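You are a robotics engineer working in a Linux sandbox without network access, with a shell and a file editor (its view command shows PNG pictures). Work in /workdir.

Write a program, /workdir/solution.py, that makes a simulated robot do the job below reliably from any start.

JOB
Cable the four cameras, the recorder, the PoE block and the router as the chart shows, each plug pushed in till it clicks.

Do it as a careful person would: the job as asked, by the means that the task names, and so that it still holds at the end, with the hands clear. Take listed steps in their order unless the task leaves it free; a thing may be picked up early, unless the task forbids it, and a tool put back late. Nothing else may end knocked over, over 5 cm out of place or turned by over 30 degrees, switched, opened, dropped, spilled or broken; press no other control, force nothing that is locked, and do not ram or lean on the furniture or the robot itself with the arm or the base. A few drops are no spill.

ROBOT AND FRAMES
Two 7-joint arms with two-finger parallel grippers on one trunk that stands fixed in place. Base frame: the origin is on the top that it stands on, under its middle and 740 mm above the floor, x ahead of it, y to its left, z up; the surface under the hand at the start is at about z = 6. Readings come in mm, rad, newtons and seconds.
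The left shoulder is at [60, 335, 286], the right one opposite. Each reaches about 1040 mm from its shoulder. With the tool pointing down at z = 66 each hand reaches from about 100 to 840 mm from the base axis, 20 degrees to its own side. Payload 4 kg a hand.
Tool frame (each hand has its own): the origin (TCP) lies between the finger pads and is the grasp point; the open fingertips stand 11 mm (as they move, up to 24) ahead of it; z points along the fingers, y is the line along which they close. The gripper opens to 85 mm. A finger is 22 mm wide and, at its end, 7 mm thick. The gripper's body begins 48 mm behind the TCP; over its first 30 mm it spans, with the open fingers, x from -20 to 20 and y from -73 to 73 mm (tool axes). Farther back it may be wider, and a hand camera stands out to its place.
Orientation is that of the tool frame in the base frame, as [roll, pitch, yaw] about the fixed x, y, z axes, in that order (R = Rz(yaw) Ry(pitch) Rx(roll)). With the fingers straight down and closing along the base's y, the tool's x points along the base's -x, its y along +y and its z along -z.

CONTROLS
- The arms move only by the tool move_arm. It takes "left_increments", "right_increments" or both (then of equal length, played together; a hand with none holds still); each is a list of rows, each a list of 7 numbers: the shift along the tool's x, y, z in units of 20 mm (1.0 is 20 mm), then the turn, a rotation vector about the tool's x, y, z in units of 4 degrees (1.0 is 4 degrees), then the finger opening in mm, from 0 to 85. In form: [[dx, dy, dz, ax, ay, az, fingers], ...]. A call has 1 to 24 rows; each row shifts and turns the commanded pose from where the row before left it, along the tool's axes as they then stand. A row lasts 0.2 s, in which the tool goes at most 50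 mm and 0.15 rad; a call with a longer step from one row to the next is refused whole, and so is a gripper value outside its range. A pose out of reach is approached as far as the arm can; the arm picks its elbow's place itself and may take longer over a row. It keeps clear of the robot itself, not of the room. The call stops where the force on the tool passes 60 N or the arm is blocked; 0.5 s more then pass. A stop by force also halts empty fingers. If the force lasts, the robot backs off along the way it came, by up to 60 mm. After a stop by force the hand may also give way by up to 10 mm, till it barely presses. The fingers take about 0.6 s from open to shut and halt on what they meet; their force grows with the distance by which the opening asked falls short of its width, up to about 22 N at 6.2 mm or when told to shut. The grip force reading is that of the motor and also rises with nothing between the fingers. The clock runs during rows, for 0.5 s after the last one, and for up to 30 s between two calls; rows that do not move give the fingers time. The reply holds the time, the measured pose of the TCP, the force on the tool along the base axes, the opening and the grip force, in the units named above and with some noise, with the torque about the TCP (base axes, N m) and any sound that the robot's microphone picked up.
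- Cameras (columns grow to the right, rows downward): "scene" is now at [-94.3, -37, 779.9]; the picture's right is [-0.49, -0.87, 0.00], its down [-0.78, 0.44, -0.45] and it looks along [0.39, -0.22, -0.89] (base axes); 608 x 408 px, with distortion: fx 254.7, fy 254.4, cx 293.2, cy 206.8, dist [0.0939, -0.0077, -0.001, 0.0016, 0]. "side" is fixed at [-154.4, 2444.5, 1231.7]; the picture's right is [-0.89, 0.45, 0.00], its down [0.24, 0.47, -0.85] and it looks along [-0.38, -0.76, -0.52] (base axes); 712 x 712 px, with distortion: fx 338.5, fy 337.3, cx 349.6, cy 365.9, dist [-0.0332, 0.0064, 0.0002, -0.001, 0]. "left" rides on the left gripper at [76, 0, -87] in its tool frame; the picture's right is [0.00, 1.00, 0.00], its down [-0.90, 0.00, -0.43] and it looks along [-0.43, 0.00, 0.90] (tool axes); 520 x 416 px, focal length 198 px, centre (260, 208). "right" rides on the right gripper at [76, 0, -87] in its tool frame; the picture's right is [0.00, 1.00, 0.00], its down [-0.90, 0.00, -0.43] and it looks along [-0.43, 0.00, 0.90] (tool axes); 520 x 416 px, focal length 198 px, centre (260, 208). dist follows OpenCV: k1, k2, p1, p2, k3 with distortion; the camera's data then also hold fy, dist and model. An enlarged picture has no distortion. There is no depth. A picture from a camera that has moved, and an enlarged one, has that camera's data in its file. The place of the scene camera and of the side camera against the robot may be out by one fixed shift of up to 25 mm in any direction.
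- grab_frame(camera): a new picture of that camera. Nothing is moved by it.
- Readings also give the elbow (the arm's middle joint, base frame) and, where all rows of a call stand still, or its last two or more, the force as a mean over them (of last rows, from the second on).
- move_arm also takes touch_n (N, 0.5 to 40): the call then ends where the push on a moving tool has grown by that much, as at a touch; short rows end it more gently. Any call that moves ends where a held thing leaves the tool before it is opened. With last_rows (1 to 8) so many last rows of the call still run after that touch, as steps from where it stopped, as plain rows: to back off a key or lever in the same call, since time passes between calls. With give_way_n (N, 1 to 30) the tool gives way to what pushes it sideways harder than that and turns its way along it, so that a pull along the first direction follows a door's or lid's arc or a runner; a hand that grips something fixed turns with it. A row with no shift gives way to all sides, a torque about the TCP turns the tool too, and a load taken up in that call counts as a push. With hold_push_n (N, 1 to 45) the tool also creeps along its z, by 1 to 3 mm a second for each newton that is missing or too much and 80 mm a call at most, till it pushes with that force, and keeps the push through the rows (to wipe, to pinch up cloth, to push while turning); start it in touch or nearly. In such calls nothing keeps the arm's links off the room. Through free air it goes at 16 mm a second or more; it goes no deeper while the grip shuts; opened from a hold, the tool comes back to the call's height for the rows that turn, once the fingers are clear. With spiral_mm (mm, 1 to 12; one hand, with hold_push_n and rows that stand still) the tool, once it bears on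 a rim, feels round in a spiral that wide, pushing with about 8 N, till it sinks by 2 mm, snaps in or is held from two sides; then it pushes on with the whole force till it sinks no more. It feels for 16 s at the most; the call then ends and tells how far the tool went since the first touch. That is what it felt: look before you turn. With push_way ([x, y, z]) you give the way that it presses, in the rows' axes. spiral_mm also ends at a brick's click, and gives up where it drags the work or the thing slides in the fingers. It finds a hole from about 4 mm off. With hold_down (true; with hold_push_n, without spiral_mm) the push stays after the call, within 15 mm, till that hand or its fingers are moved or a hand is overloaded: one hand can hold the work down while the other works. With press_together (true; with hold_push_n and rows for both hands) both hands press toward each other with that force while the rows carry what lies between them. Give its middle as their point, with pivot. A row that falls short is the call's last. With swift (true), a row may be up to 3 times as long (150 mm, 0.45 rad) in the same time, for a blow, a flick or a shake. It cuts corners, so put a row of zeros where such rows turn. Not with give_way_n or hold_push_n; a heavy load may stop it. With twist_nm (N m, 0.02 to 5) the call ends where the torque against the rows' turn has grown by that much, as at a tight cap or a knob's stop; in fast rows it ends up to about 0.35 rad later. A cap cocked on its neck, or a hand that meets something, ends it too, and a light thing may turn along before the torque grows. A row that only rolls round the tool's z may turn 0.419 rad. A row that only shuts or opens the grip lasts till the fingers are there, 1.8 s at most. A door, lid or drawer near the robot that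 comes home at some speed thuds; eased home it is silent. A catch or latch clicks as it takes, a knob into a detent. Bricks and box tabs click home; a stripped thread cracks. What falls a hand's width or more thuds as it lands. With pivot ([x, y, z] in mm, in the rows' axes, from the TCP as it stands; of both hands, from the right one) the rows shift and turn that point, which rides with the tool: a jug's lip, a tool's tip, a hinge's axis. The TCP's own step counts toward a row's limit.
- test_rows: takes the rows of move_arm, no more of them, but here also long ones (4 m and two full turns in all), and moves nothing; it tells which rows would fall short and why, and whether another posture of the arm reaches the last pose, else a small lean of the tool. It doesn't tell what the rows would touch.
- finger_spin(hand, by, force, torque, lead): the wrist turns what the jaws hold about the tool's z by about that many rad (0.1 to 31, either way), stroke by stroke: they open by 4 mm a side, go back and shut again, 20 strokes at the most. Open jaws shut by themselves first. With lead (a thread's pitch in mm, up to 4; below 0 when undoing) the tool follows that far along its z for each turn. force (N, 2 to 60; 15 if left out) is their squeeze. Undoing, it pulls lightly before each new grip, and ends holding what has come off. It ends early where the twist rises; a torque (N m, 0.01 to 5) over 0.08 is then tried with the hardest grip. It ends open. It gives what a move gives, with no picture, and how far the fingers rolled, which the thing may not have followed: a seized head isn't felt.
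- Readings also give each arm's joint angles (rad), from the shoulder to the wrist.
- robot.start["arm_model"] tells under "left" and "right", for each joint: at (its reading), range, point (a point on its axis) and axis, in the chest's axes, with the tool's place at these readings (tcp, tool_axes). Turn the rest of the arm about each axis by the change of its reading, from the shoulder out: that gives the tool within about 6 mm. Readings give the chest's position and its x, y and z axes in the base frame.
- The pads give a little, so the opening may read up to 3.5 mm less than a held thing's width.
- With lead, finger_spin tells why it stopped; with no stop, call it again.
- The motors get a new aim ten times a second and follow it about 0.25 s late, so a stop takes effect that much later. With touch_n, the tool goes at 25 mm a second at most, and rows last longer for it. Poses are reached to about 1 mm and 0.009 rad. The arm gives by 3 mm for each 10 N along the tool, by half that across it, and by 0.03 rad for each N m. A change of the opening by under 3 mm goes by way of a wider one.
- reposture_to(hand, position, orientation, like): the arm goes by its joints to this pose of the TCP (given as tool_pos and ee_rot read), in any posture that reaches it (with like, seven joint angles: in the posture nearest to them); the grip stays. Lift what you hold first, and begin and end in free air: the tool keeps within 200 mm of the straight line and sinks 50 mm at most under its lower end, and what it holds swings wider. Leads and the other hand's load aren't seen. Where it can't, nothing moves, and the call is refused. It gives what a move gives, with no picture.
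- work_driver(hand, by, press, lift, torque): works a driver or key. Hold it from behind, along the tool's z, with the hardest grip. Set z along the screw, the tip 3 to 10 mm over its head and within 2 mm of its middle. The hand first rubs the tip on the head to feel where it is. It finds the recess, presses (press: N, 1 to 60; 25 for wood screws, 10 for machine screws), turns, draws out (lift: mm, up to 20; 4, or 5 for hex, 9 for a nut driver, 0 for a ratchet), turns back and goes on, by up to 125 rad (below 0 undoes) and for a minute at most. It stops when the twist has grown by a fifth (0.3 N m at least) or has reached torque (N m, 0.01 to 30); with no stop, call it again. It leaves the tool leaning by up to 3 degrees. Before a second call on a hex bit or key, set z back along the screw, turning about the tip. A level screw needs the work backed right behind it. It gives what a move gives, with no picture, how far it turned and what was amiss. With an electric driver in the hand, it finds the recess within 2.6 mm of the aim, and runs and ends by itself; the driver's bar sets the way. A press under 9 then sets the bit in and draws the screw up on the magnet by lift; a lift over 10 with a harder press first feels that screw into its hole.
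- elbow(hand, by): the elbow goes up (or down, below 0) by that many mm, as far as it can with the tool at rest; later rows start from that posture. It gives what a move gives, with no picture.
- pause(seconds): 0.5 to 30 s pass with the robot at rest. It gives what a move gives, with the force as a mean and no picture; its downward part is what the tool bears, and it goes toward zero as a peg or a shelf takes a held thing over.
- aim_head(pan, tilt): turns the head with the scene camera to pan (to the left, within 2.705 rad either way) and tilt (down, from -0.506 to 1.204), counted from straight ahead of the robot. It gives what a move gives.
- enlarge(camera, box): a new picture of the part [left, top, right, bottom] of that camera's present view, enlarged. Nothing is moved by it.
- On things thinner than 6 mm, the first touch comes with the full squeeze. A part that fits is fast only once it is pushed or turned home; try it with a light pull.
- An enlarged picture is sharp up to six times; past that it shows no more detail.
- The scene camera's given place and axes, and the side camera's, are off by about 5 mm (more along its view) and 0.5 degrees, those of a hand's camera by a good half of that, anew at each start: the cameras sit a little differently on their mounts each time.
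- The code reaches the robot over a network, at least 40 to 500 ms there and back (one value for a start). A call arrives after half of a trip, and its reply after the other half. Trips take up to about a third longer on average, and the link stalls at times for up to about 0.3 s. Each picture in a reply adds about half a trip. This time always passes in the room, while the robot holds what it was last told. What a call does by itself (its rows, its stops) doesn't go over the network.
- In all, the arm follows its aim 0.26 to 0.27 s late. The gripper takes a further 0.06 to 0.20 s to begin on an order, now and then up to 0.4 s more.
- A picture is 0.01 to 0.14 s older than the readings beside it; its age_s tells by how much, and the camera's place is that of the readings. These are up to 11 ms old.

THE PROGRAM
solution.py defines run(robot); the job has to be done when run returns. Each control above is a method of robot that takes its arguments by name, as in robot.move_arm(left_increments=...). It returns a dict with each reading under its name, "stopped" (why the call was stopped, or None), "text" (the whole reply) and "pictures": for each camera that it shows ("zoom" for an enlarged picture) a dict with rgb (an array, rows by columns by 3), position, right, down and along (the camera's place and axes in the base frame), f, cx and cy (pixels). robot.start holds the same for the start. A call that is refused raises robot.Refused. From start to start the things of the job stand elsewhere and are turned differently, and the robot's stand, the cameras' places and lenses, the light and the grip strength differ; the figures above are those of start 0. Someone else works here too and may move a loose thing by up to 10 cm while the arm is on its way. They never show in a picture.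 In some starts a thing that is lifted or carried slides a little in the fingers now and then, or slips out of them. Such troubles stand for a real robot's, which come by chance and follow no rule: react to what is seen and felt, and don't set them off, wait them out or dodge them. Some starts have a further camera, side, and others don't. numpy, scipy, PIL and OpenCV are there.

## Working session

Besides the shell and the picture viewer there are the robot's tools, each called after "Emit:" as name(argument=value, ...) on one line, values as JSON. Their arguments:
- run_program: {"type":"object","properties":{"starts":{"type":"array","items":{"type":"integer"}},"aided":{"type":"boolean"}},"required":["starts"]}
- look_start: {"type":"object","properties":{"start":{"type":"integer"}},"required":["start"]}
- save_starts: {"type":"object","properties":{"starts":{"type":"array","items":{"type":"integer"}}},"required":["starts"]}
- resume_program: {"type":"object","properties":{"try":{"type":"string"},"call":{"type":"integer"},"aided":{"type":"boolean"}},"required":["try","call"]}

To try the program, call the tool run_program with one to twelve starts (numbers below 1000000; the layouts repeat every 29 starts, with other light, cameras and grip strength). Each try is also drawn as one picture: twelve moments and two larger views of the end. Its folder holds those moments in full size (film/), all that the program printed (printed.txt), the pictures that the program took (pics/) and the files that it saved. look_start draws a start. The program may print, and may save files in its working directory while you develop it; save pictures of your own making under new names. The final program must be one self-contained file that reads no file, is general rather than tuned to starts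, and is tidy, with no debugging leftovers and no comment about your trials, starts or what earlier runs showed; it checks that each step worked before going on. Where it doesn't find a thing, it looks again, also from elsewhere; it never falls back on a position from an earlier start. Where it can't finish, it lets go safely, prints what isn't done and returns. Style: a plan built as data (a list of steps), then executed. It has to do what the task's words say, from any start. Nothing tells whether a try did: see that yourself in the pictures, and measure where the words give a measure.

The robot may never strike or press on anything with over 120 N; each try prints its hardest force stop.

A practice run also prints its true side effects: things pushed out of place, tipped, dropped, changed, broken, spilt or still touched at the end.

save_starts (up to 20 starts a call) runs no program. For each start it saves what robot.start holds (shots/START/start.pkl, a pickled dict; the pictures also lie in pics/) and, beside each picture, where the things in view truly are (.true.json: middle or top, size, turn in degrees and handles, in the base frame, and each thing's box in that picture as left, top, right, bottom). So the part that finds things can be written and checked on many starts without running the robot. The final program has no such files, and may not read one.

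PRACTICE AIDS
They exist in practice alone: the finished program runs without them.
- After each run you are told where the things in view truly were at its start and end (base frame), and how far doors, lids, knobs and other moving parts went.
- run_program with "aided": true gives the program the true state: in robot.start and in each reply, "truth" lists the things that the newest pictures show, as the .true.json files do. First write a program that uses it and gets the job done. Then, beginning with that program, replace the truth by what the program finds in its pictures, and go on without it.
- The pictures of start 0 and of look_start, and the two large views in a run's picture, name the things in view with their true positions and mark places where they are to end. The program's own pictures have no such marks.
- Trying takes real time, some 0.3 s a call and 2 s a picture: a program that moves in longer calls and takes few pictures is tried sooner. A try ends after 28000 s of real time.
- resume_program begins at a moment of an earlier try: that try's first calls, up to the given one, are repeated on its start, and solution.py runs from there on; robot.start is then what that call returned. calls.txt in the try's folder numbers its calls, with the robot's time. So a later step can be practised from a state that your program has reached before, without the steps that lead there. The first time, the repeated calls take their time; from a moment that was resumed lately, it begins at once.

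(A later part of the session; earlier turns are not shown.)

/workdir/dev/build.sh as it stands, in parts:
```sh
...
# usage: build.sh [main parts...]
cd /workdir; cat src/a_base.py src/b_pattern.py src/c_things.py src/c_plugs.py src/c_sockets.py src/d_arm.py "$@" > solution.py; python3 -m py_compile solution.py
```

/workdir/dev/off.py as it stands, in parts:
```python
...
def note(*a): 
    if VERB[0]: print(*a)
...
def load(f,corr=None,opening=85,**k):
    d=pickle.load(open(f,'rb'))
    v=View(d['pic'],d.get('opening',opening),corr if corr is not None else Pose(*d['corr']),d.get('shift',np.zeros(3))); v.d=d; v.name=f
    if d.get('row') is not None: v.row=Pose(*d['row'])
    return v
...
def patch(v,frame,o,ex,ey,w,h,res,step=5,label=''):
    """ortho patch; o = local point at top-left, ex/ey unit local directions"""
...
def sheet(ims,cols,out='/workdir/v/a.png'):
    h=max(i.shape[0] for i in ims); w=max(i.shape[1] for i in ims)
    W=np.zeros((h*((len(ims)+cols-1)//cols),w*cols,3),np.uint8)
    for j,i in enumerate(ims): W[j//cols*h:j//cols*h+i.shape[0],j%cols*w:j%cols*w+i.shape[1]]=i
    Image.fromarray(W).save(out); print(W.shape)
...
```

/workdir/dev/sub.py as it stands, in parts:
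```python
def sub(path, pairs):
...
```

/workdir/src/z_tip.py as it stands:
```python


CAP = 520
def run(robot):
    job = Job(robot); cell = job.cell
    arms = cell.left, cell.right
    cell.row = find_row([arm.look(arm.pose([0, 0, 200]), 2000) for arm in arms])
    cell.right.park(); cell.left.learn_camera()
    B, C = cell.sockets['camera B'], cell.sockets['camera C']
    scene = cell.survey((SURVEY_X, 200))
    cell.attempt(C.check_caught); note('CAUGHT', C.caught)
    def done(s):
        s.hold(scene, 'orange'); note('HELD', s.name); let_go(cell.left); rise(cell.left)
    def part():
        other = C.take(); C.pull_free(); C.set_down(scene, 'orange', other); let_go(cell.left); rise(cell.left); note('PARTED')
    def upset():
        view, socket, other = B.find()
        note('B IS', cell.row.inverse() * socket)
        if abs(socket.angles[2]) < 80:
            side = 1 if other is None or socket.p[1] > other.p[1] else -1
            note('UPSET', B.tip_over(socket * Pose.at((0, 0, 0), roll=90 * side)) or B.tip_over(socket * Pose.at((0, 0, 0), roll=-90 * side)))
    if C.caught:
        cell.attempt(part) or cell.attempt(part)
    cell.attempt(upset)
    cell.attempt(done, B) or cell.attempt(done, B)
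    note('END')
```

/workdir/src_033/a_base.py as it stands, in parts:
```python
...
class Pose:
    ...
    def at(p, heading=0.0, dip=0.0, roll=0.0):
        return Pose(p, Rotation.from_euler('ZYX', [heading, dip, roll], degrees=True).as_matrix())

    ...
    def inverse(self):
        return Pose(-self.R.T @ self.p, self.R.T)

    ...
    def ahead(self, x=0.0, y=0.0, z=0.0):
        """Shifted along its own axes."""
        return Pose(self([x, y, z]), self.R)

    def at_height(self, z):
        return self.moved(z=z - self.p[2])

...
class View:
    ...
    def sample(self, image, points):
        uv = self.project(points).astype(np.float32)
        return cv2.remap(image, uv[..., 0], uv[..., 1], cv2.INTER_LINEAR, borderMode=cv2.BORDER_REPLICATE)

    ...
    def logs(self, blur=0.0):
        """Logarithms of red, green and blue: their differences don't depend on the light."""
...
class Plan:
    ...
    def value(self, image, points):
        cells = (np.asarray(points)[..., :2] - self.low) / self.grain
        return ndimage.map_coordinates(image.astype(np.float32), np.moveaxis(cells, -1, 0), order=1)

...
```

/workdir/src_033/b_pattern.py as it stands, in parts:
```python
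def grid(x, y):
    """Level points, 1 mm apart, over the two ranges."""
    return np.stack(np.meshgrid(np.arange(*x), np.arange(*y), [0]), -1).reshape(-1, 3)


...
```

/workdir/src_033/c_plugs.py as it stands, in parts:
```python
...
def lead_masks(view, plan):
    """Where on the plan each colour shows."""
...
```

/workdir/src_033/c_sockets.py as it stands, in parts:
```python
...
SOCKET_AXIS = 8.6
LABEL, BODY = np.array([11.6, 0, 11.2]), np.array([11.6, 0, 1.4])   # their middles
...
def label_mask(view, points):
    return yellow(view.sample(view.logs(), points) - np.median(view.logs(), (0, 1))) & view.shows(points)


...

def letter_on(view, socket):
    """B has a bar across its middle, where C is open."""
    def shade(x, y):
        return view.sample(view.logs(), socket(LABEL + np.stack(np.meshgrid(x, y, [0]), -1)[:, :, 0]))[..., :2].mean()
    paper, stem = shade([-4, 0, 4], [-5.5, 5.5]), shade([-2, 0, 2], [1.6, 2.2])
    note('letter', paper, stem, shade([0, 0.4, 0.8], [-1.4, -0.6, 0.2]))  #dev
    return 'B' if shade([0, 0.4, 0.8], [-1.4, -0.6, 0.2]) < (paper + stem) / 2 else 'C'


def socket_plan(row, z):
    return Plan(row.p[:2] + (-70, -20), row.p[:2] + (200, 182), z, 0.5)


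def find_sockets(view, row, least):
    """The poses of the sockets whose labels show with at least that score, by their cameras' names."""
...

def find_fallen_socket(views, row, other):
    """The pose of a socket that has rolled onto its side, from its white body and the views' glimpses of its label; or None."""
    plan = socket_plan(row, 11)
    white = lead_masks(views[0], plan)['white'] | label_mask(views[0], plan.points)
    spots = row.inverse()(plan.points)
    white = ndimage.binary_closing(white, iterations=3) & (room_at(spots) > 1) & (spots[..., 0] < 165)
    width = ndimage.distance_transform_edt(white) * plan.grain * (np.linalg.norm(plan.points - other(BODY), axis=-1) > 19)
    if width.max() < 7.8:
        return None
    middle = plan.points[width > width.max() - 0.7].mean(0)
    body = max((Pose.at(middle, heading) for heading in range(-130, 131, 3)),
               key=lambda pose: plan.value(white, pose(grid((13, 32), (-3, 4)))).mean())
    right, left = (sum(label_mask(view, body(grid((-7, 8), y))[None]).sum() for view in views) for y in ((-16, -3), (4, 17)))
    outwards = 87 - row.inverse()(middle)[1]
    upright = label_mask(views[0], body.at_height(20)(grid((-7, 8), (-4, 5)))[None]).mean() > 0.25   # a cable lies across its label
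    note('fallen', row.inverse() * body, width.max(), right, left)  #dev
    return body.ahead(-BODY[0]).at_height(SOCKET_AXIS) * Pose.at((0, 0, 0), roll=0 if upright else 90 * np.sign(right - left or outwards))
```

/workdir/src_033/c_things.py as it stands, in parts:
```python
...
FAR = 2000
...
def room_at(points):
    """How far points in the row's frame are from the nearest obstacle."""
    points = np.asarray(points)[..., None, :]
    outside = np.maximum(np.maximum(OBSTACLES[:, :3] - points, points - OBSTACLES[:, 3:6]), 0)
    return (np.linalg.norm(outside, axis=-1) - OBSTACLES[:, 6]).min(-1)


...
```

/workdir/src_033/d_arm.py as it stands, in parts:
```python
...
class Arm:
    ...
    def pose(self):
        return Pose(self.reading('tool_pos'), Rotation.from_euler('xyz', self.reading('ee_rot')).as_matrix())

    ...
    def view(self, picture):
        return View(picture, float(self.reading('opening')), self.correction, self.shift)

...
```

View /workdir/v/a.png

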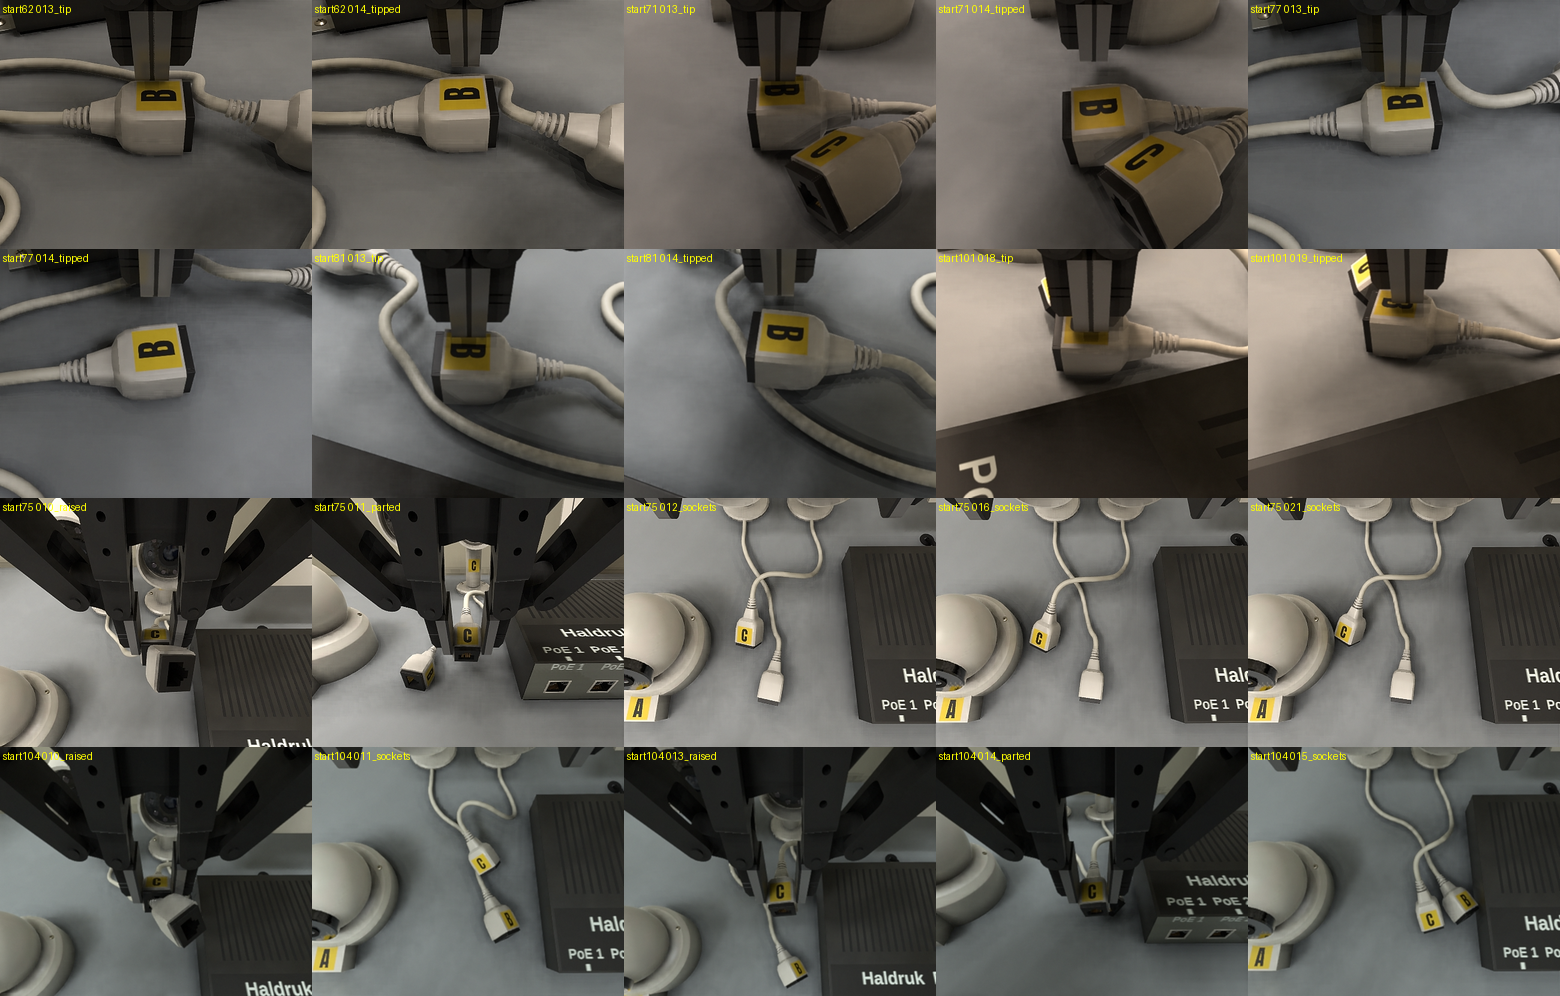

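```bash
cd /workdir
grep -n "letter\|socket <" runs/033_start75/log.txt | cut -c1-120 | head -30
cat > dev/t_letter.py <<'EOF'
exec(open('/workdir/dev/off.py').read())
import itertools
out=[]
def spy(view,socket):
    g=np.arange(-7,7.01,0.25); X_,Y_=np.meshgrid(g[::-1],g[::-1],indexing='ij')
    P=socket(LABEL+np.stack([X_,Y_,0*X_],-1))
    out.append((view.name,(socket.p,socket.R),old(view,socket),view.sample(view.rgb,P)))
    return out[-1][2]
old=letter_on; letter_on=spy
seen=set()
for d in sorted(glob.glob('/workdir/runs/03[0-3]_start*')):
    fs=sorted(glob.glob(d+'/*_sockets.pkl'))
    for f in fs[:14]:
        v=load(f); n=len(out)
        side=abs(v.row.inverse()(v.camera.p)[1]-90)>12
        find_sockets(v,v.row,0.65 if side else 0.35)
        keepers=[]
        for o in out[n:]:
            key=(d,side,*np.round(o[1][0][:2]/4))
            if key not in seen: seen.add(key); keepers.append(o)
        out[n:]=keepers
pickle.dump(out,open('/workdir/dev/letters.pkl','wb')); print(len(out))
EOF
time python3 dev/t_letter.py
```

```text
32:  48.0 socket <98.9 90.3 8.5 | -1.0 0.0 2.4> 0.78
33:  48.0 letter 5.360000133514404 3.9100000858306885 3.990000009536743
34:  48.0 socket <145.3 88.1 8.5 | 11.4 -0.0 2.5> 0.78
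35:  48.0 letter 5.449999809265137 3.9000000953674316 5.429999828338623
39:  49.6 socket <99.1 90.2 8.5 | -1.7 0.0 0.1> 0.79
40:  49.6 letter 5.340000152587891 3.9200000762939453 3.950000047683716
41:  49.6 socket <145.4 88.5 8.5 | 12.1 -0.1 5.0> 0.79
42:  49.6 letter 5.440000057220459 3.880000114440918 5.420000076293945
65: 108.8 socket <58.2 131.3 10.3 | -6.0 -3.5 38.7> 0.76
66: 108.8 letter 5.409999847412109 4.03000020980835 5.309999942779541
86: 157.6 socket <55.0 139.5 9.0 | -20.2 -0.0 -17.3> 0.59
87: 157.6 letter 5.349999904632568 3.940000057220459 4.53000020980835
98: 180.2 socket <57.1 139.3 9.1 | -19.1 0.1 -18.3> 0.57
99: 180.2 letter 5.28000020980835 3.880000114440918 4.5
109: 193.9 socket <51.0 134.9 8.9 | -17.6 0.3 -14.2> 0.59
110: 193.9 letter 5.380000114440918 4.0 4.579999923706055
117: 206.6 socket <61.5 147.3 8.9 | -22.6 -0.4 -15.4> 0.57
118: 206.6 letter 5.21999979019165 3.8499999046325684 4.590000152587891
123: 213.2 socket <62.7 151.8 8.9 | -23.5 0.4 13.8> 0.79
124: 213.2 letter 4.980000019073486 3.700000047683716 5.110000133514404
127: 216.3 socket <63.1 146.3 8.0 | -19.8 -6.6 -22.4> 0.44
150: 274.2 socket <65.2 157.6 12.7 | -21.8 2.0 49.4> 0.6
151: 274.2 letter 5.289999961853027 4.019999980926514 4.650000095367432
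161: 288.2 socket <62.5 152.9 12.1 | -20.0 0.2 47.5> 0.61
162: 288.2 letter 5.28000020980835 4.010000228881836 4.570000171661377
172: 301.9 socket <53.8 137.0 8.9 | -17.6 0.3 -14.7> 0.57
173: 301.9 letter 5.320000171661377 3.930000066757202 4.510000228881836
183: 315.9 socket <65.7 157.8 12.6 | -21.5 1.8 49.3> 0.59
184: 315.9 letter 5.059999942779541 3.7699999809265137 4.400000095367432
287
real	0m44.012s
user	0m41.922s
sys	0m2.275s
```

```bash
cd /workdir && cat > dev/t_letter2.py <<'EOF'
exec(open('/workdir/dev/off.py').read())
out=pickle.load(open('/workdir/dev/letters.pkl','rb'))
ims=[o[3] for o in out if o[2]=='B']; ims+= [0*ims[0]]*(-len(ims)%24); ims+=[o[3] for o in out if o[2]=='C']
sheet(ims,24)
EOF
python3 dev/t_letter2.py
```

```text
(741, 1368, 3)
```

View /workdir/v/a.png

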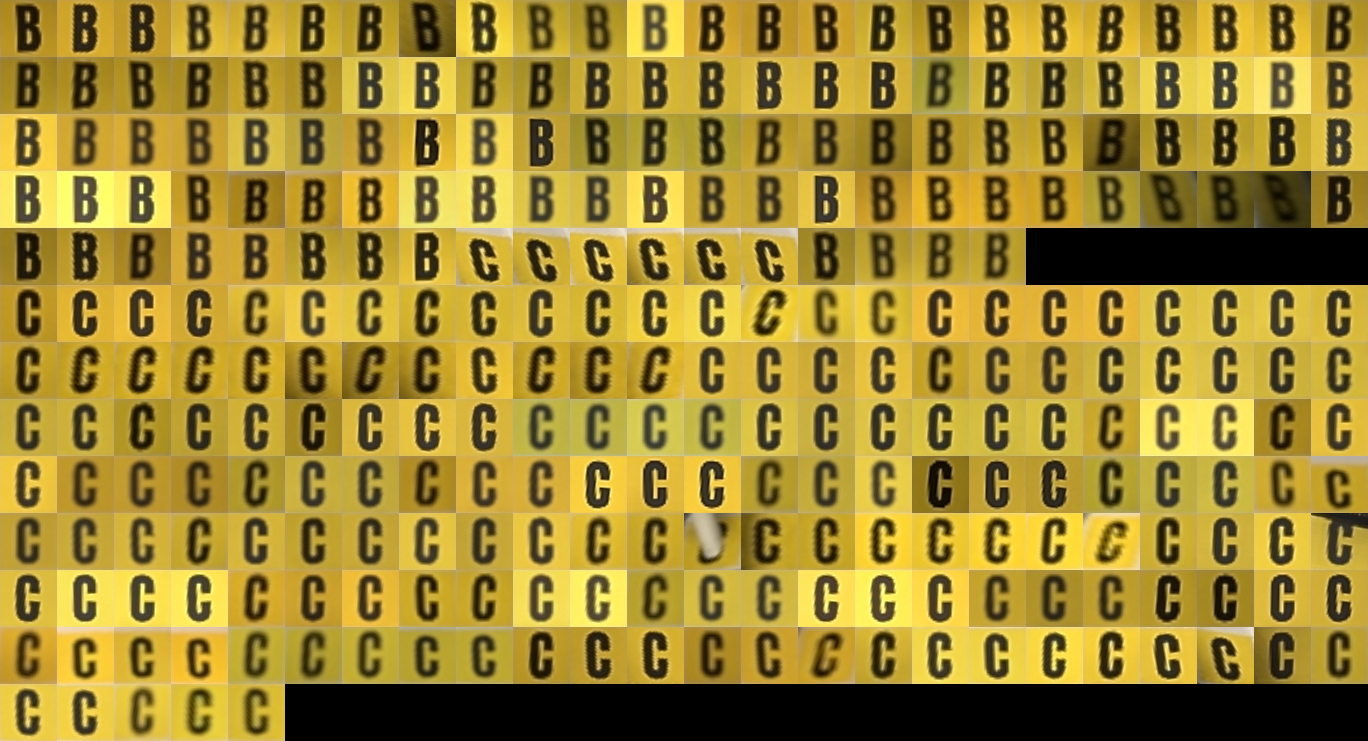

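```bash
cd /workdir && grep -n "def grid" -A6 src/*.py; cat > /tmp/l.py <<'EOF'
exec(open('/workdir/dev/off.py').read())
out=pickle.load(open('/workdir/dev/letters.pkl','rb'))
res=[]
for name,p,letter,im in out:
    L=np.log(im[...,:2]+4.0).mean(-1)
    def shades(pts): return ndimage.map_coordinates(L,[(7-pts[:,0])*4,(7-pts[:,1])*4],order=1,mode='nearest')
    spots=grid((-12,13),(-9,10)).reshape(-1,3)/2
    s=shades(spots); ink,paper=np.percentile(s,(15,85))
    mid=spots[s<(ink+paper)/2].mean(0)
    r=(shades(mid+np.array([(0.3,y,0) for y in (-1.5,-0.8,-0.1)])).mean()-ink)/(paper-ink)
    truth='C' if letter=='C' or 'start75' in name and p[0][1]>load(name).row.p[1]+125 else 'B'
    res.append((truth,r,name))
for t in 'BC':
    r=sorted((x[1],x[2][14:]) for x in res if x[0]==t); print(t,len(r),[(round(a,2),b) for a,b in (r[-6:] if t=='B' else r[:6])])
EOF
python3 /tmp/l.py; sed -n 1,140p src/a_base.py
```

```text
src/b_pattern.py:3:def grid(x, y):
src/b_pattern.py-4-    """Level points, 1 mm apart, over the two ranges."""
src/b_pattern.py-5-    return np.stack(np.meshgrid(np.arange(*x), np.arange(*y), [0]), -1).reshape(-1, 3)
src/b_pattern.py-6-
src/b_pattern.py-7-
src/b_pattern.py-8-BRIGHT = np.array([1.0, 1.0, 1.0]) / 3
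src/b_pattern.py-9-YELLOW = np.array([0.5, 0.5, -1.0])
B 108 [(np.float64(0.05), '030_start2/014_sockets.pkl'), (np.float64(0.05), '030_start27/055_sockets.pkl'), (np.float64(0.06), '033_start77/007_sockets.pkl'), (np.float64(0.06), '030_start27/014_sockets.pkl'), (np.float64(0.11), '030_start2/057_sockets.pkl'), (np.float64(0.11), '032_start33/053_sockets.pkl')]
C 179 [(np.float64(0.45), '032_start46/030_sockets.pkl'), (np.float64(0.58), '032_start48/074_sockets.pkl'), (np.float64(0.92), '032_start46/034_sockets.pkl'), (np.float64(0.92), '032_start46/084_sockets.pkl'), (np.float64(0.92), '030_start19/014_sockets.pkl'), (np.float64(0.93), '033_start104/007_sockets.pkl')]
"""Cables four cameras, a recorder, a PoE block and a router with six patch leads.

The hand cameras find everything. Lengths are in mm and, unless said otherwise, angles in degrees.
A thing's own frame has x along the way a plug goes in, y to the left and z up.
"""
import itertools
import pickle  #dev
import re
import time  #dev
from collections import namedtuple
from contextlib import suppress

import cv2
import numpy as np
from scipy import ndimage
from scipy.optimize import least_squares
from scipy.spatial.distance import cdist
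from scipy.spatial.transform import Rotation

X, Y, Z = np.eye(3)
DOWN = np.diag([-1.0, 1.0, -1.0])
LOG = []  #dev
def note(*a):  #dev
    with open('log.txt', 'a') as f:  #dev
        print('%6.1f' % (LOG[0].reply['time'] if LOG else 0), *[np.round(x, 2).tolist() if isinstance(x, (np.ndarray, float, np.floating)) else x for x in a], file=f)  #dev

def keep(view, name, **more):  #dev
    keep.n = getattr(keep, 'n', 0) + 1  #dev
    note('#%d' % keep.n, name)  #dev
    row = LOG[0].row  #dev
    pickle.dump(dict(view.kept, row=row and (row.p, row.R), truth=LOG[0].reply.get('truth'), time=LOG[0].reply['time'], **more), open('%03d_%s.pkl' % (keep.n, name.replace(' ', '')), 'wb'))  #dev


class Trouble(Exception):
    """A step didn't work; the plan may try it again."""


# ---------------------------------------------------------------- geometry

def turn(axis, degrees):
    return Rotation.from_rotvec(np.radians(degrees) * np.asarray(axis, float)).as_matrix()


def angle_of(R):
    return np.degrees(np.arccos(np.clip((np.trace(R) - 1) / 2, -1, 1)))


def wrapped(degrees):
    return (degrees + 180) % 360 - 180


class Pose:
    def __init__(self, p=(0, 0, 0), R=np.eye(3)):
        self.p, self.R = np.array(p, float), R
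    def __repr__(self):  #dev
        return '<%.1f %.1f %.1f | %.1f %.1f %.1f>' % (*self.p, *self.angles)  #dev

    @staticmethod
    def at(p, heading=0.0, dip=0.0, roll=0.0):
        return Pose(p, Rotation.from_euler('ZYX', [heading, dip, roll], degrees=True).as_matrix())

    @property
    def angles(self):
        """Heading, dip (nose down) and roll."""
        R = self.R
        return np.degrees([np.arctan2(R[1, 0], R[0, 0]), -np.arcsin(np.clip(R[2, 0], -1, 1)),
                           np.arctan2(R[2, 1], R[2, 2])])

    @property
    def heading(self):
        return self.angles[0]

    def __mul__(self, other):
        return Pose(self.p + self.R @ other.p, self.R @ other.R)

    def __call__(self, points):
        return self.p + np.asarray(points, float) @ self.R.T

    def inverse(self):
        return Pose(-self.R.T @ self.p, self.R.T)

    def moved(self, x=0.0, y=0.0, z=0.0):
        """Shifted along the base's axes."""
        return Pose(self.p + [x, y, z], self.R)

    def ahead(self, x=0.0, y=0.0, z=0.0):
        """Shifted along its own axes."""
        return Pose(self([x, y, z]), self.R)

    def at_height(self, z):
        return self.moved(z=z - self.p[2])

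    def level(self):
        return Pose.at(self.p, self.heading)

    def between(self, goal, part):
        swing = Rotation.from_matrix(self.R.T @ goal.R).as_rotvec()
        return Pose(self.p + (goal.p - self.p) * part, self.R @ Rotation.from_rotvec(swing * part).as_matrix())

    def nearest_towards(self, goal, pose):
        """The pose on the line to the goal that is nearest to the given one."""
        way = goal.p - self.p
        return self.between(goal, (pose.p - self.p) @ way / max(way @ way, 1e-6))

    def towards(self, goal, mm, degrees):
        """Even steps to the goal, none longer than mm or degrees."""
        swing = Rotation.from_matrix(self.R.T @ goal.R).as_rotvec()
        n = int(np.ceil(max(np.linalg.norm(goal.p - self.p) / mm, np.degrees(np.linalg.norm(swing)) / degrees, 1e-6)))
        parts = np.arange(1, n + 1) / n
        turns = Rotation.from_rotvec(np.outer(parts, swing)).as_matrix()
        return [Pose(self.p + (goal.p - self.p) * u, self.R @ r) for u, r in zip(parts, turns)]


def hand_at(p, heading=0.0, lean=0.0):
    """The fingers point down, or by lean along the heading; the camera trails behind them."""
    return Pose(p, turn(Z, heading) @ turn(Y, -lean) @ DOWN)


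SWIVELS = np.radians(np.arange(-64, 65, 4))   # of the elbow from its top, about the line from shoulder to wrist


def turned_then_bent(turns, bends):
    """Rotations about z and then about the new y, for arrays of angles (rad)."""
    a, b, c, d = np.cos(turns), np.sin(turns), np.cos(bends), np.sin(bends)
    return np.stack([a * c, -b, a * d, b * c, a, b * d, -d, 0 * a, c], -1).reshape(*a.shape, 3, 3)


class Chain:
    """An arm's kinematics, from the robot's own model of it."""

    def __init__(self, model, chest):
        self.at = np.array(model['at'])
        self.low, self.high = np.array(model['range']).T
        self.axes = np.array(model['axis'], float)
        self.axes /= np.linalg.norm(self.axes, axis=1)[:, None]
        self.points = np.vstack([model['point'], model['tcp']]) + chest
        self.tool = Rotation.from_matrix(np.array(model['tool_axes']).T).as_matrix()
        points, axes, upright = self.forward(np.zeros(7))
        self.signs, self.upright = np.sign(axes.sum(1)), upright.R
        self.shoulder = np.append(points[0, :2], points[1, 2])
```

```bash
cd /workdir && grep -h -A3 "SLIDE" runs/033_start{75,72,104}/log.txt runs/032_start46/log.txt | grep "SLIDE\|slid\|stopped" | cut -c1-170 | head -24; grep -n "def fingertips" -A4 src/a_base.py; grep -h "landed" runs/03[0-3]*/log.txt | awk '{print $5}' | sort -n | awk '{a[int($1)]++} END{for(k in a) print k,a[k]}' | sort -n | tr '\n' ';'
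```

```text
 186.6 SLIDE 58.3 142.62 [-15.08, -44.97, 0.0] [0.01, -0.61, 8.91]
 189.9 slid [-15.09, -44.61, 7.91] [-0.2, -0.6, -1.0]
 199.2 SLIDE 51.89 137.5 [-15.08, -44.97, 0.0] [0.81, -0.07, 8.82]
 202.5 slid [-14.39, -44.57, 6.52] [-0.6, -0.2, -0.1]
 280.8 SLIDE 62.28 149.62 [-15.08, -44.97, 0.0] [0.94, -0.12, 8.36]
 284.2 slid [-14.66, -45.22, 7.26] [-0.2, 0.0, -0.3]
 294.6 SLIDE 59.7 145.1 [-15.08, -44.97, 0.0] [0.18, 0.11, 8.61]
 297.9 slid [-14.52, -44.79, 7.81] [-0.2, 0.3, 0.1]
 308.4 SLIDE 54.73 139.73 [-15.08, -44.97, 0.0] [0.77, -0.48, 8.52]
 311.7 slid [-15.03, -43.88, 7.02] [0.1, 0.2, 0.0]
 332.0 SLIDE 41.73 35.17 [-15.06, 44.98, 0.0] [1.19, 0.29, 7.3]
 335.8 slid [-15.51, 44.09, 6.7] [0.0, -0.4, 0.8]
 415.9 SLIDE 40.61 29.12 [-15.06, 44.98, 0.0] [-0.77, 0.89, 9.64]
 419.6 slid [-14.77, 44.69, 8.54] [-0.1, 0.3, 0.5]
 441.4 SLIDE 40.81 29.08 [-15.06, 44.98, 0.0] [-0.27, 0.73, 10.48]
 445.2 slid [-15.37, 45.63, 9.18] [1.1, 0.1, 0.0]
 173.9 SLIDE 41.81 27.16 [-15.01, 45.0, 0.0] [0.0, 0.56, 12.84]
 177.2 slid [-15.1, 44.36, 10.84] [-0.1, -0.1, -0.4]
 188.3 SLIDE 41.99 27.15 [-15.01, 45.0, 0.0] [0.1, 0.12, 13.73]
 191.6 slid [-15.1, 44.72, 13.93] [0.3, -0.3, 0.3]
 202.7 SLIDE 41.9 27.52 [-15.01, 45.0, 0.0] [-0.71, 1.26, 9.82]
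 206.0 slid [-15.21, 44.36, 10.12] [0.9, -0.2, -0.3]
 218.9 SLIDE 41.52 27.02 [-15.01, 45.0, 0.0] [1.63, 0.91, 11.8]
 222.2 slid [-13.77, 45.51, 10.7] [0.3, -0.2, 0.1]
195:def fingertips(opening):
196-    """How far the fingertips stand ahead of the tool's origin."""
197-    return 24.5 - 13.5 * (opening / 85) ** 2
198-
199-
4 1;5 1;6 4;7 9;8 50;9 14;10 3;11 7;12 6;13 2;14 2;15 3;17 3;20 1;21 1;26 1;29 1;30 1;31 1;33 2;34 2;35 1;
```

```bash
cd /workdir && cat src/e_scene.py; grep -n "def lead_masks" -A32 src/c_plugs.py; grep -n "class Plan" -A22 src/*.py | cut -d- -f3- | head -30
```

```text
# ---------------------------------------------------------------- what lies on the bench

PLAIN = 0.4   # a lower score may not be a plug at all


class Scene:
    """The leads that one view from above shows within a rectangle."""

    def __init__(self, view, row, low, high, grain):
        self.view, self.row, self.plan, self.unions = view, row, Plan(low, high, 5.0, grain), {}
        spots = row.inverse()(self.plan.points)
        self.open = (room_at(spots + 20 * Z) > 2) & (spots[..., 1] > -622) & (spots[..., 1] < 345) & view.shows(self.plan.points)
        self.masks = {name: mask & self.open for name, mask in lead_masks(view, self.plan).items()}
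        self.plain = (spots[..., 0] < -3) | (spots[..., 1] < -200)   # elsewhere lie white cables, dark sockets and labels
        for colour in ('white', 'black'):
            self.masks[colour] &= self.plain
        shaded = self.room(but='black', edges=False) < 8   # the deep shadow beside a lead looks like the black one
        cores = self.without_specks(self.masks['black'] & ~shaded)
        self.masks['black'] = ndimage.binary_dilation(cores, iterations=round(12 / grain), mask=self.masks['black'])

    def taken(self, colours):
        """Where one of those leads lies."""
        colours, size = frozenset(colours), max(2, round(2 / self.plan.grain))
        if colours not in self.unions:
            self.unions[colours] = ndimage.binary_opening(np.any([self.masks[colour] for colour in colours], 0), np.ones((size, size)))
        return self.unions[colours]

    def without_specks(self, mask):
        patches, _ = ndimage.label(mask, np.ones((3, 3)))
        return mask & (np.bincount(patches.ravel())[patches] * self.plan.grain ** 2 > 150)

    def lead(self, colour):
        return self.without_specks(self.taken([colour]))

    def room(self, but, edges=True):
        """How far each spot is from the other leads, and from the edges of the open bench."""
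        return ndimage.distance_transform_edt(~self.taken(set(COLOURS) - {but}) & (self.open | (not edges))) * self.plan.grain

    def covered(self, pose, x, y, but=None):
        """How many square mm of a rectangle about the pose lie on leads."""
        return self.plan.value(self.taken(set(COLOURS) - {but}), pose(grid(x, y))).sum()

    def is_crossed(self, plug, colour, start):
        """Whether another lead passes a plug from that x on; its clear nose may itself look like a lead, so that is left out."""
        return self.covered(plug, (start, 33), (-13, 14), but=colour) - self.covered(plug, (0, 25), (-8, 9), but=colour) > 15

    def plugs(self, colour):
        """(score, pose) for each plug of that colour that isn't in a port, the plainest first."""
        found = find_plugs(self.view, self.plan, self.masks[colour], colour)
        return [(score, plug) for score, plug in found if not self.in_port(plug)]

    def in_port(self, plug):
        for port in PORTS.values():
            boot = plug.inverse()(self.view.cast(self.row(port - (TIP - SEATED - BOOT) * X), 5)) - BOOT * X
            if -12 < boot[0] < 16 and abs(boot[1]) < 8 and abs(wrapped(plug.heading - self.row.heading)) < 20:
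                return True
        bench = np.median(self.view.sample(self.view.logs(), self.plan.points[::10, ::10]), (0, 1))
        label = plug.at_height(SOCKET_AXIS + LABEL[2])(grid((15, 27), (-6, 7)))
        return yellow(self.view.sample(self.view.logs(), label[None]) - bench).mean() > 0.25

    def is_empty(self, port, colour):
        """Whether the port is in view, and no plug of that colour stands out of it."""
        spots = self.view.cast(port.ahead(-21, 0, 3).p, 5) + grid((-7, 8), (-3, 4))
        return self.plan.value(self.open, spots).min() > 0.5 and self.plan.value(self.masks[colour], spots).mean() < 0.1

    def offset(self, colour, plug):
        """How far to the plug's left the bulk of its lead lies."""
        points = self.plan.points[self.lead(colour)]
        return plug.inverse()(points)[:, 1].sum() / max(1, len(points))

    def cable_ends(self, colour):
        """Poses at the ends of what shows of a lead, facing outwards."""
        points, ends = self.plan.points[self.lead(colour) & self.plain][::5], []
        outwards = [point - points[np.linalg.norm(points - point, axis=1) < 45].mean(0) for point in points]
        for point, out in sorted(zip(points, outwards), key=lambda entry: -np.linalg.norm(entry[1])):
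            if np.linalg.norm(out) > 14 and all(np.linalg.norm(point - end.p) > 35 for end in ends):
                ends.append(Pose.at(point, np.degrees(np.arctan2(out[1], out[0]))))
        return ends

    def cable_places(self, colour):
        """Poses all over what shows of a lead, each with x along its cable."""
        points = self.plan.points[self.lead(colour) & self.plain]
        for point in points[::60]:
            near = points[np.linalg.norm(points - point, axis=1) < 14]
            way = np.linalg.svd(near - near.mean(0), full_matrices=False)[2][0]
            yield Pose.at(near.mean(0), np.degrees(np.arctan2(way[1], way[0])))

    def lying_on(self, colour):
        """For each other lead, how many square mm of it lie in the breaks of this one."""
        size = round(12 / self.plan.grain)
        own, bridged = self.lead(colour).astype(np.uint8), np.zeros_like(self.open)
        for heading in range(0, 180, 15):
            reach = np.round(size * turn(Z, heading)[:2, 0]).astype(int)
            line = cv2.line(np.zeros((2 * size + 1,) * 2, np.uint8), (size - reach).tolist(), (size + reach).tolist(), 1)
            bridged |= cv2.morphologyEx(own, cv2.MORPH_CLOSE, line) > 0
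        return {other: (bridged & self.lead(other)).sum() * self.plan.grain ** 2 for other in COLOURS if other != colour}

    def trace(self, colour, plug):
        """Poses along the cable behind a plug, 5 mm apart and facing the plug."""
        middle = ndimage.gaussian_filter(self.masks[colour].astype(np.float32), 2 / self.plan.grain)
        poses = [plug.level().ahead(-22)]
        while len(poses) < 24:
            ways = [poses[-1] * Pose.at((0, 0, 0), bend) for bend in (0, -4, 4, -8, 8, -13, 13, -19, 19)]
            scores = [self.plan.value(middle, way(np.outer([-4, -7, -10, -14, -18], X))).mean() for way in ways]
            if max(scores) < 0.2:
                break
            poses.append(ways[np.argmax(scores)].ahead(-5))
        return poses[1:]
57:def lead_masks(view, plan):
58-    """Where on the plan each colour shows."""
59-    logs, shown = plan.of(view)
60-    coarse = max(1, round(1.5 / plan.grain))
61-    levels = np.clip((logs[::coarse, ::coarse] - 2.3) * 75, 0, 255).astype(np.uint8)
62-    bench = cv2.resize(cv2.medianBlur(levels, 41), logs.shape[1::-1]) / 75 + 2.3
63-    tints = {name: colour.tint for name, colour in COLOURS.items()}
64-    tints['black'] = np.log(0.28 + 17 / np.exp(bench))   # it stands out less where the bench is dim
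65-    offs = [logs - bench - tint for tint in (*SHADES, *tints.values())]
66-    misfits = [off.var(-1) / 0.06 ** 2 + off.mean(-1) ** 2 / 0.2 ** 2 for off in offs]
67-    nearest = np.argmin(misfits, 0)
68-    masks = {name: (nearest == index) & shown for index, name in enumerate(COLOURS, len(SHADES))}
69-    dim = (nearest < len(SHADES)) & (offs[0].mean(-1) < 0.55 * tints['black'].mean(-1))   # its gleams are as light as shadows
70-    black = ndimage.binary_dilation(masks['black'], iterations=round(3 / plan.grain), mask=dim)
71-    masks['black'] = black | ndimage.binary_closing(black, iterations=round(2 / plan.grain)) & (nearest < len(SHADES))
72-    return masks
73-
74-
75-def find_plugs(view, plan, mask, colour):
76-    """(score, pose) for each plug of that colour that lies on the plan, the plainest first."""
77-    solid = ndimage.binary_fill_holes(ndimage.binary_closing(mask, iterations=2))
78-    width = ndimage.distance_transform_edt(solid) * plan.grain
79-    peaks = np.argwhere((width == ndimage.maximum_filter(width, round(11 / plan.grain))) & (width > 3.5) & (width < 10))
80-    pattern, tried, found = plug_pattern(colour, 2.0), [], []
81-    for peak in sorted(peaks, key=lambda cell: -width[tuple(cell)]):
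82-        middle = plan.points[tuple(peak)]
83-        if len(tried) == 8 or any(np.linalg.norm(middle - other) < 7 for other in tried):
84-            continue
85-        tried.append(middle)
86-        guesses = [Pose.at(middle, heading).ahead(-BOOT) for heading in range(0, 360, 10)]
87-        guesses.sort(key=lambda pose: -pattern.scores([view], pose, np.zeros((1, 6)), 2.0)[0])
88-        other = next(pose for pose in guesses if abs(wrapped(pose.heading - guesses[0].heading)) > 35)
89-        found.append(max((pattern.fit([view], guess, (11, 4, 0, 0, 0, 15), (1.8, 1.1), 128)[::-1]
src/a_base.py:247:class Plan:
    """A picture of a level as seen from above: rows run along x, columns along y."""

    def __init__(self, low, high, z, grain):
        self.low, self.grain = np.array(low, float), grain
        x, y = np.meshgrid(np.arange(low[0], high[0], grain), np.arange(low[1], high[1], grain), indexing='ij')
        self.points = np.stack([x, y, np.full_like(x, z)], -1)

    def value(self, image, points):
        cells = (np.asarray(points)[..., :2] - self.low) / self.grain
        return ndimage.map_coordinates(image.astype(np.float32), np.moveaxis(cells, -1, 0), order=1)

    def of(self, view):
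        return view.sample(view.logs(), self.points), view.shows(self.points)
```

```bash
cd /workdir && cat > /tmp/e.py <<'EOF'
exec(open('dev/sub.py').read())
s=open('src/c_sockets.py').read()
a=s.index('def letter_on'); b=s.index('def socket_plan')
s=s[:a]+'''def letter_on(view, socket):
    """B has a bar across its middle, where C is open."""
    def shades(spots):
        return view.sample(view.logs(), socket(spots)[None])[0, :, :2].mean(1)

    spots = LABEL + grid((-12, 13), (-9, 10)) / 2
    ink, paper = np.percentile(shades(spots), (15, 85))
    middle = spots[shades(spots) < (ink + paper) / 2].mean(0)
    bar = shades(middle + [(0.3, y, 0) for y in (-1.5, -0.8, -0.1)]).mean()
    note('letter', (bar - ink) / (paper - ink))  #dev
    return 'B' if bar < ink + 0.35 * (paper - ink) else 'C'


'''+s[b:]
a=s.index('def find_fallen_socket')
s=s[:a]+'''def find_body(view, row, point, nearest, farthest):
    """The level pose of a socket whose middle is that far from the point, by its white outline; or None."""
    plan = socket_plan(row, 11)
    white = lead_masks(view, plan)['white'] | label_mask(view, plan.points)
    spots, distances = row.inverse()(plan.points), np.linalg.norm(plan.points - point, axis=-1)
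    white = ndimage.binary_closing(white, iterations=3) & (room_at(spots) > -3) & (spots[..., 0] < 165)
    white |= ndimage.binary_fill_holes(label_mask(view, plan.points))
    width = ndimage.distance_transform_edt(white) * plan.grain * (nearest <= distances) * (distances < farthest)
    if width.max() < 7.8:
        return None
    middle = plan.points[width > width.max() - 0.7].mean(0)
    body = max((Pose.at(middle, heading) for heading in range(-130, 131, 2)),
               key=lambda pose: plan.value(white, pose(grid((13, 34), (-3, 4)))).mean())
    return body.ahead(-BODY[0]).at_height(SOCKET_AXIS)


def find_fallen_socket(views, row, other):
    """The pose of a socket that has rolled onto its side, from its body and the views' glimpses of its label; or None."""
    body = find_body(views[0], row, other(BODY), 19, FAR)
    if body is None:
        return None
    right, left = (sum(label_mask(view, body.at_height(11)(grid((5, 20), y))[None]).sum() for view in views) for y in ((-16, -3), (4, 17)))
    outwards = 87 - row.inverse()(body(BODY))[1]
    upright = label_mask(views[0], body.at_height(20)(grid((5, 20), (-4, 5)))[None]).mean() > 0.25   # a cable lies across its label
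    note('fallen', row.inverse() * body, right, left)  #dev
    return body * Pose.at((0, 0, 0), roll=0 if upright else 90 * np.sign(right - left or outwards))
'''
open('src/c_sockets.py','w').write(s)
EOF
python3 /tmp/e.py; cat > dev/t_body.py <<'EOF'
exec(open('/workdir/dev/off.py').read())
ims=[]
for a in sys.argv[1:]:
    r,s,n=a.split(':'); v=load(f'/workdir/runs/{r}_start{s}/{int(n):03d}_sockets.pkl')
    found=find_sockets(v,v.row,.35)
    bodies=[(k,find_body(v,v.row,p(BODY),0,11)) for k,p in found.items()]
    if len(found)==1: bodies.append(('fallen',find_body(v,v.row,list(found.values())[0](BODY),19,FAR)))
    for k,f in bodies:
        print(a,k,k in found and v.row.inverse()*found[k],f and v.row.inverse()*f)
        if f:
            im=patch(v,f.at_height(10),(80,35,0),(0,-1,0),(-1,0,0),70,90,0.4,10,a+k[-2:]); im[63:118,87]=(255,0,0); im[63:118,87-30]=im[63:118,87+30]=(0,255,0); ims.append(im)
sheet(ims,8)
EOF
python3 dev/t_body.py 033:72:12 033:75:12 033:75:16 033:75:25 033:104:11 033:104:15 033:101:20 033:71:15 032:46:130 032:46:30 032:48:74 032:43:32
```

```text
033:72:12 camera C <47.7 99.7 8.4 | 7.6 -0.0 0.0> <53.3 100.7 8.4 | 3.9 -0.0 0.0>
033:72:12 fallen False <40.6 35.6 8.4 | 25.9 -0.0 0.0>
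033:75:12 camera C <56.9 124.4 8.5 | -6.0 -0.0 0.0> <63.6 124.9 8.5 | -7.9 -0.0 0.0>
033:75:12 fallen False <15.0 101.0 8.5 | -11.9 -0.0 0.0>
033:75:16 camera C <56.1 142.6 8.5 | -20.2 -0.0 0.0> <62.6 141.8 8.5 | -17.9 -0.0 0.0>
033:75:16 fallen False <16.4 92.6 8.5 | -7.9 -0.0 0.0>
033:75:25 camera C <62.3 149.6 8.4 | -21.8 -0.0 0.0> <70.7 148.1 8.5 | -19.9 -0.0 0.0>
033:75:25 fallen False <13.1 108.0 8.5 | -11.9 -0.0 0.0>
033:104:11 camera B <26.6 49.9 8.7 | 17.3 -0.0 0.0> <26.9 57.1 8.9 | 24.0 -0.0 0.0>
033:104:11 camera C <77.5 69.9 8.9 | 33.8 -0.0 0.0> <85.1 70.5 8.9 | 30.0 -0.0 0.0>
033:104:15 camera C <26.4 63.2 8.9 | 15.5 -0.0 0.0> <31.8 63.7 8.9 | 16.0 -0.0 0.0>
033:104:15 camera B <43.4 27.7 8.7 | 29.8 -0.0 0.0> <45.5 30.9 8.9 | 40.0 -0.0 0.0>
033:101:20 camera C <42.6 112.6 8.2 | -4.1 -0.0 0.0> <48.9 113.5 8.2 | -4.0 -0.0 0.0>
033:101:20 camera B <41.2 78.7 8.1 | -27.7 -0.0 0.0> <46.8 80.3 8.2 | -22.0 -0.0 0.0>
033:71:15 camera C <25.9 73.7 8.1 | 24.0 -0.0 0.0> <45.9 68.1 8.2 | 114.0 -0.0 0.0>
033:71:15 camera B <14.9 99.4 8.2 | -2.6 -0.0 0.0> <24.1 110.1 8.2 | -60.0 -0.0 0.0>
032:46:130 camera C <65.5 90.0 8.4 | 15.2 -0.0 0.0> <70.0 91.0 8.5 | 4.0 -0.0 0.0>
032:46:130 fallen False <109.2 87.4 8.5 | -8.0 -0.0 0.0>
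032:46:30 camera C <67.8 66.0 8.1 | 34.0 -0.0 0.0> <73.7 61.2 8.5 | 22.0 -0.0 0.0>
032:46:30 camera B <46.1 25.3 8.5 | 50.6 -0.0 0.0> <43.9 32.1 8.5 | 50.0 -0.0 0.0>
032:48:74 camera C <20.7 77.9 8.5 | 9.2 -0.0 0.0> None
032:48:74 camera B <42.7 78.7 8.4 | -5.0 -0.0 0.0> <47.2 77.9 8.4 | -4.0 -0.0 0.0>
032:43:32 camera C <16.1 88.4 8.4 | 0.6 -0.0 0.0> <19.7 88.9 8.4 | 0.0 -0.0 0.0>
032:43:32 fallen False <40.8 36.8 8.4 | 22.0 -0.0 0.0>
(675, 1400, 3)
```

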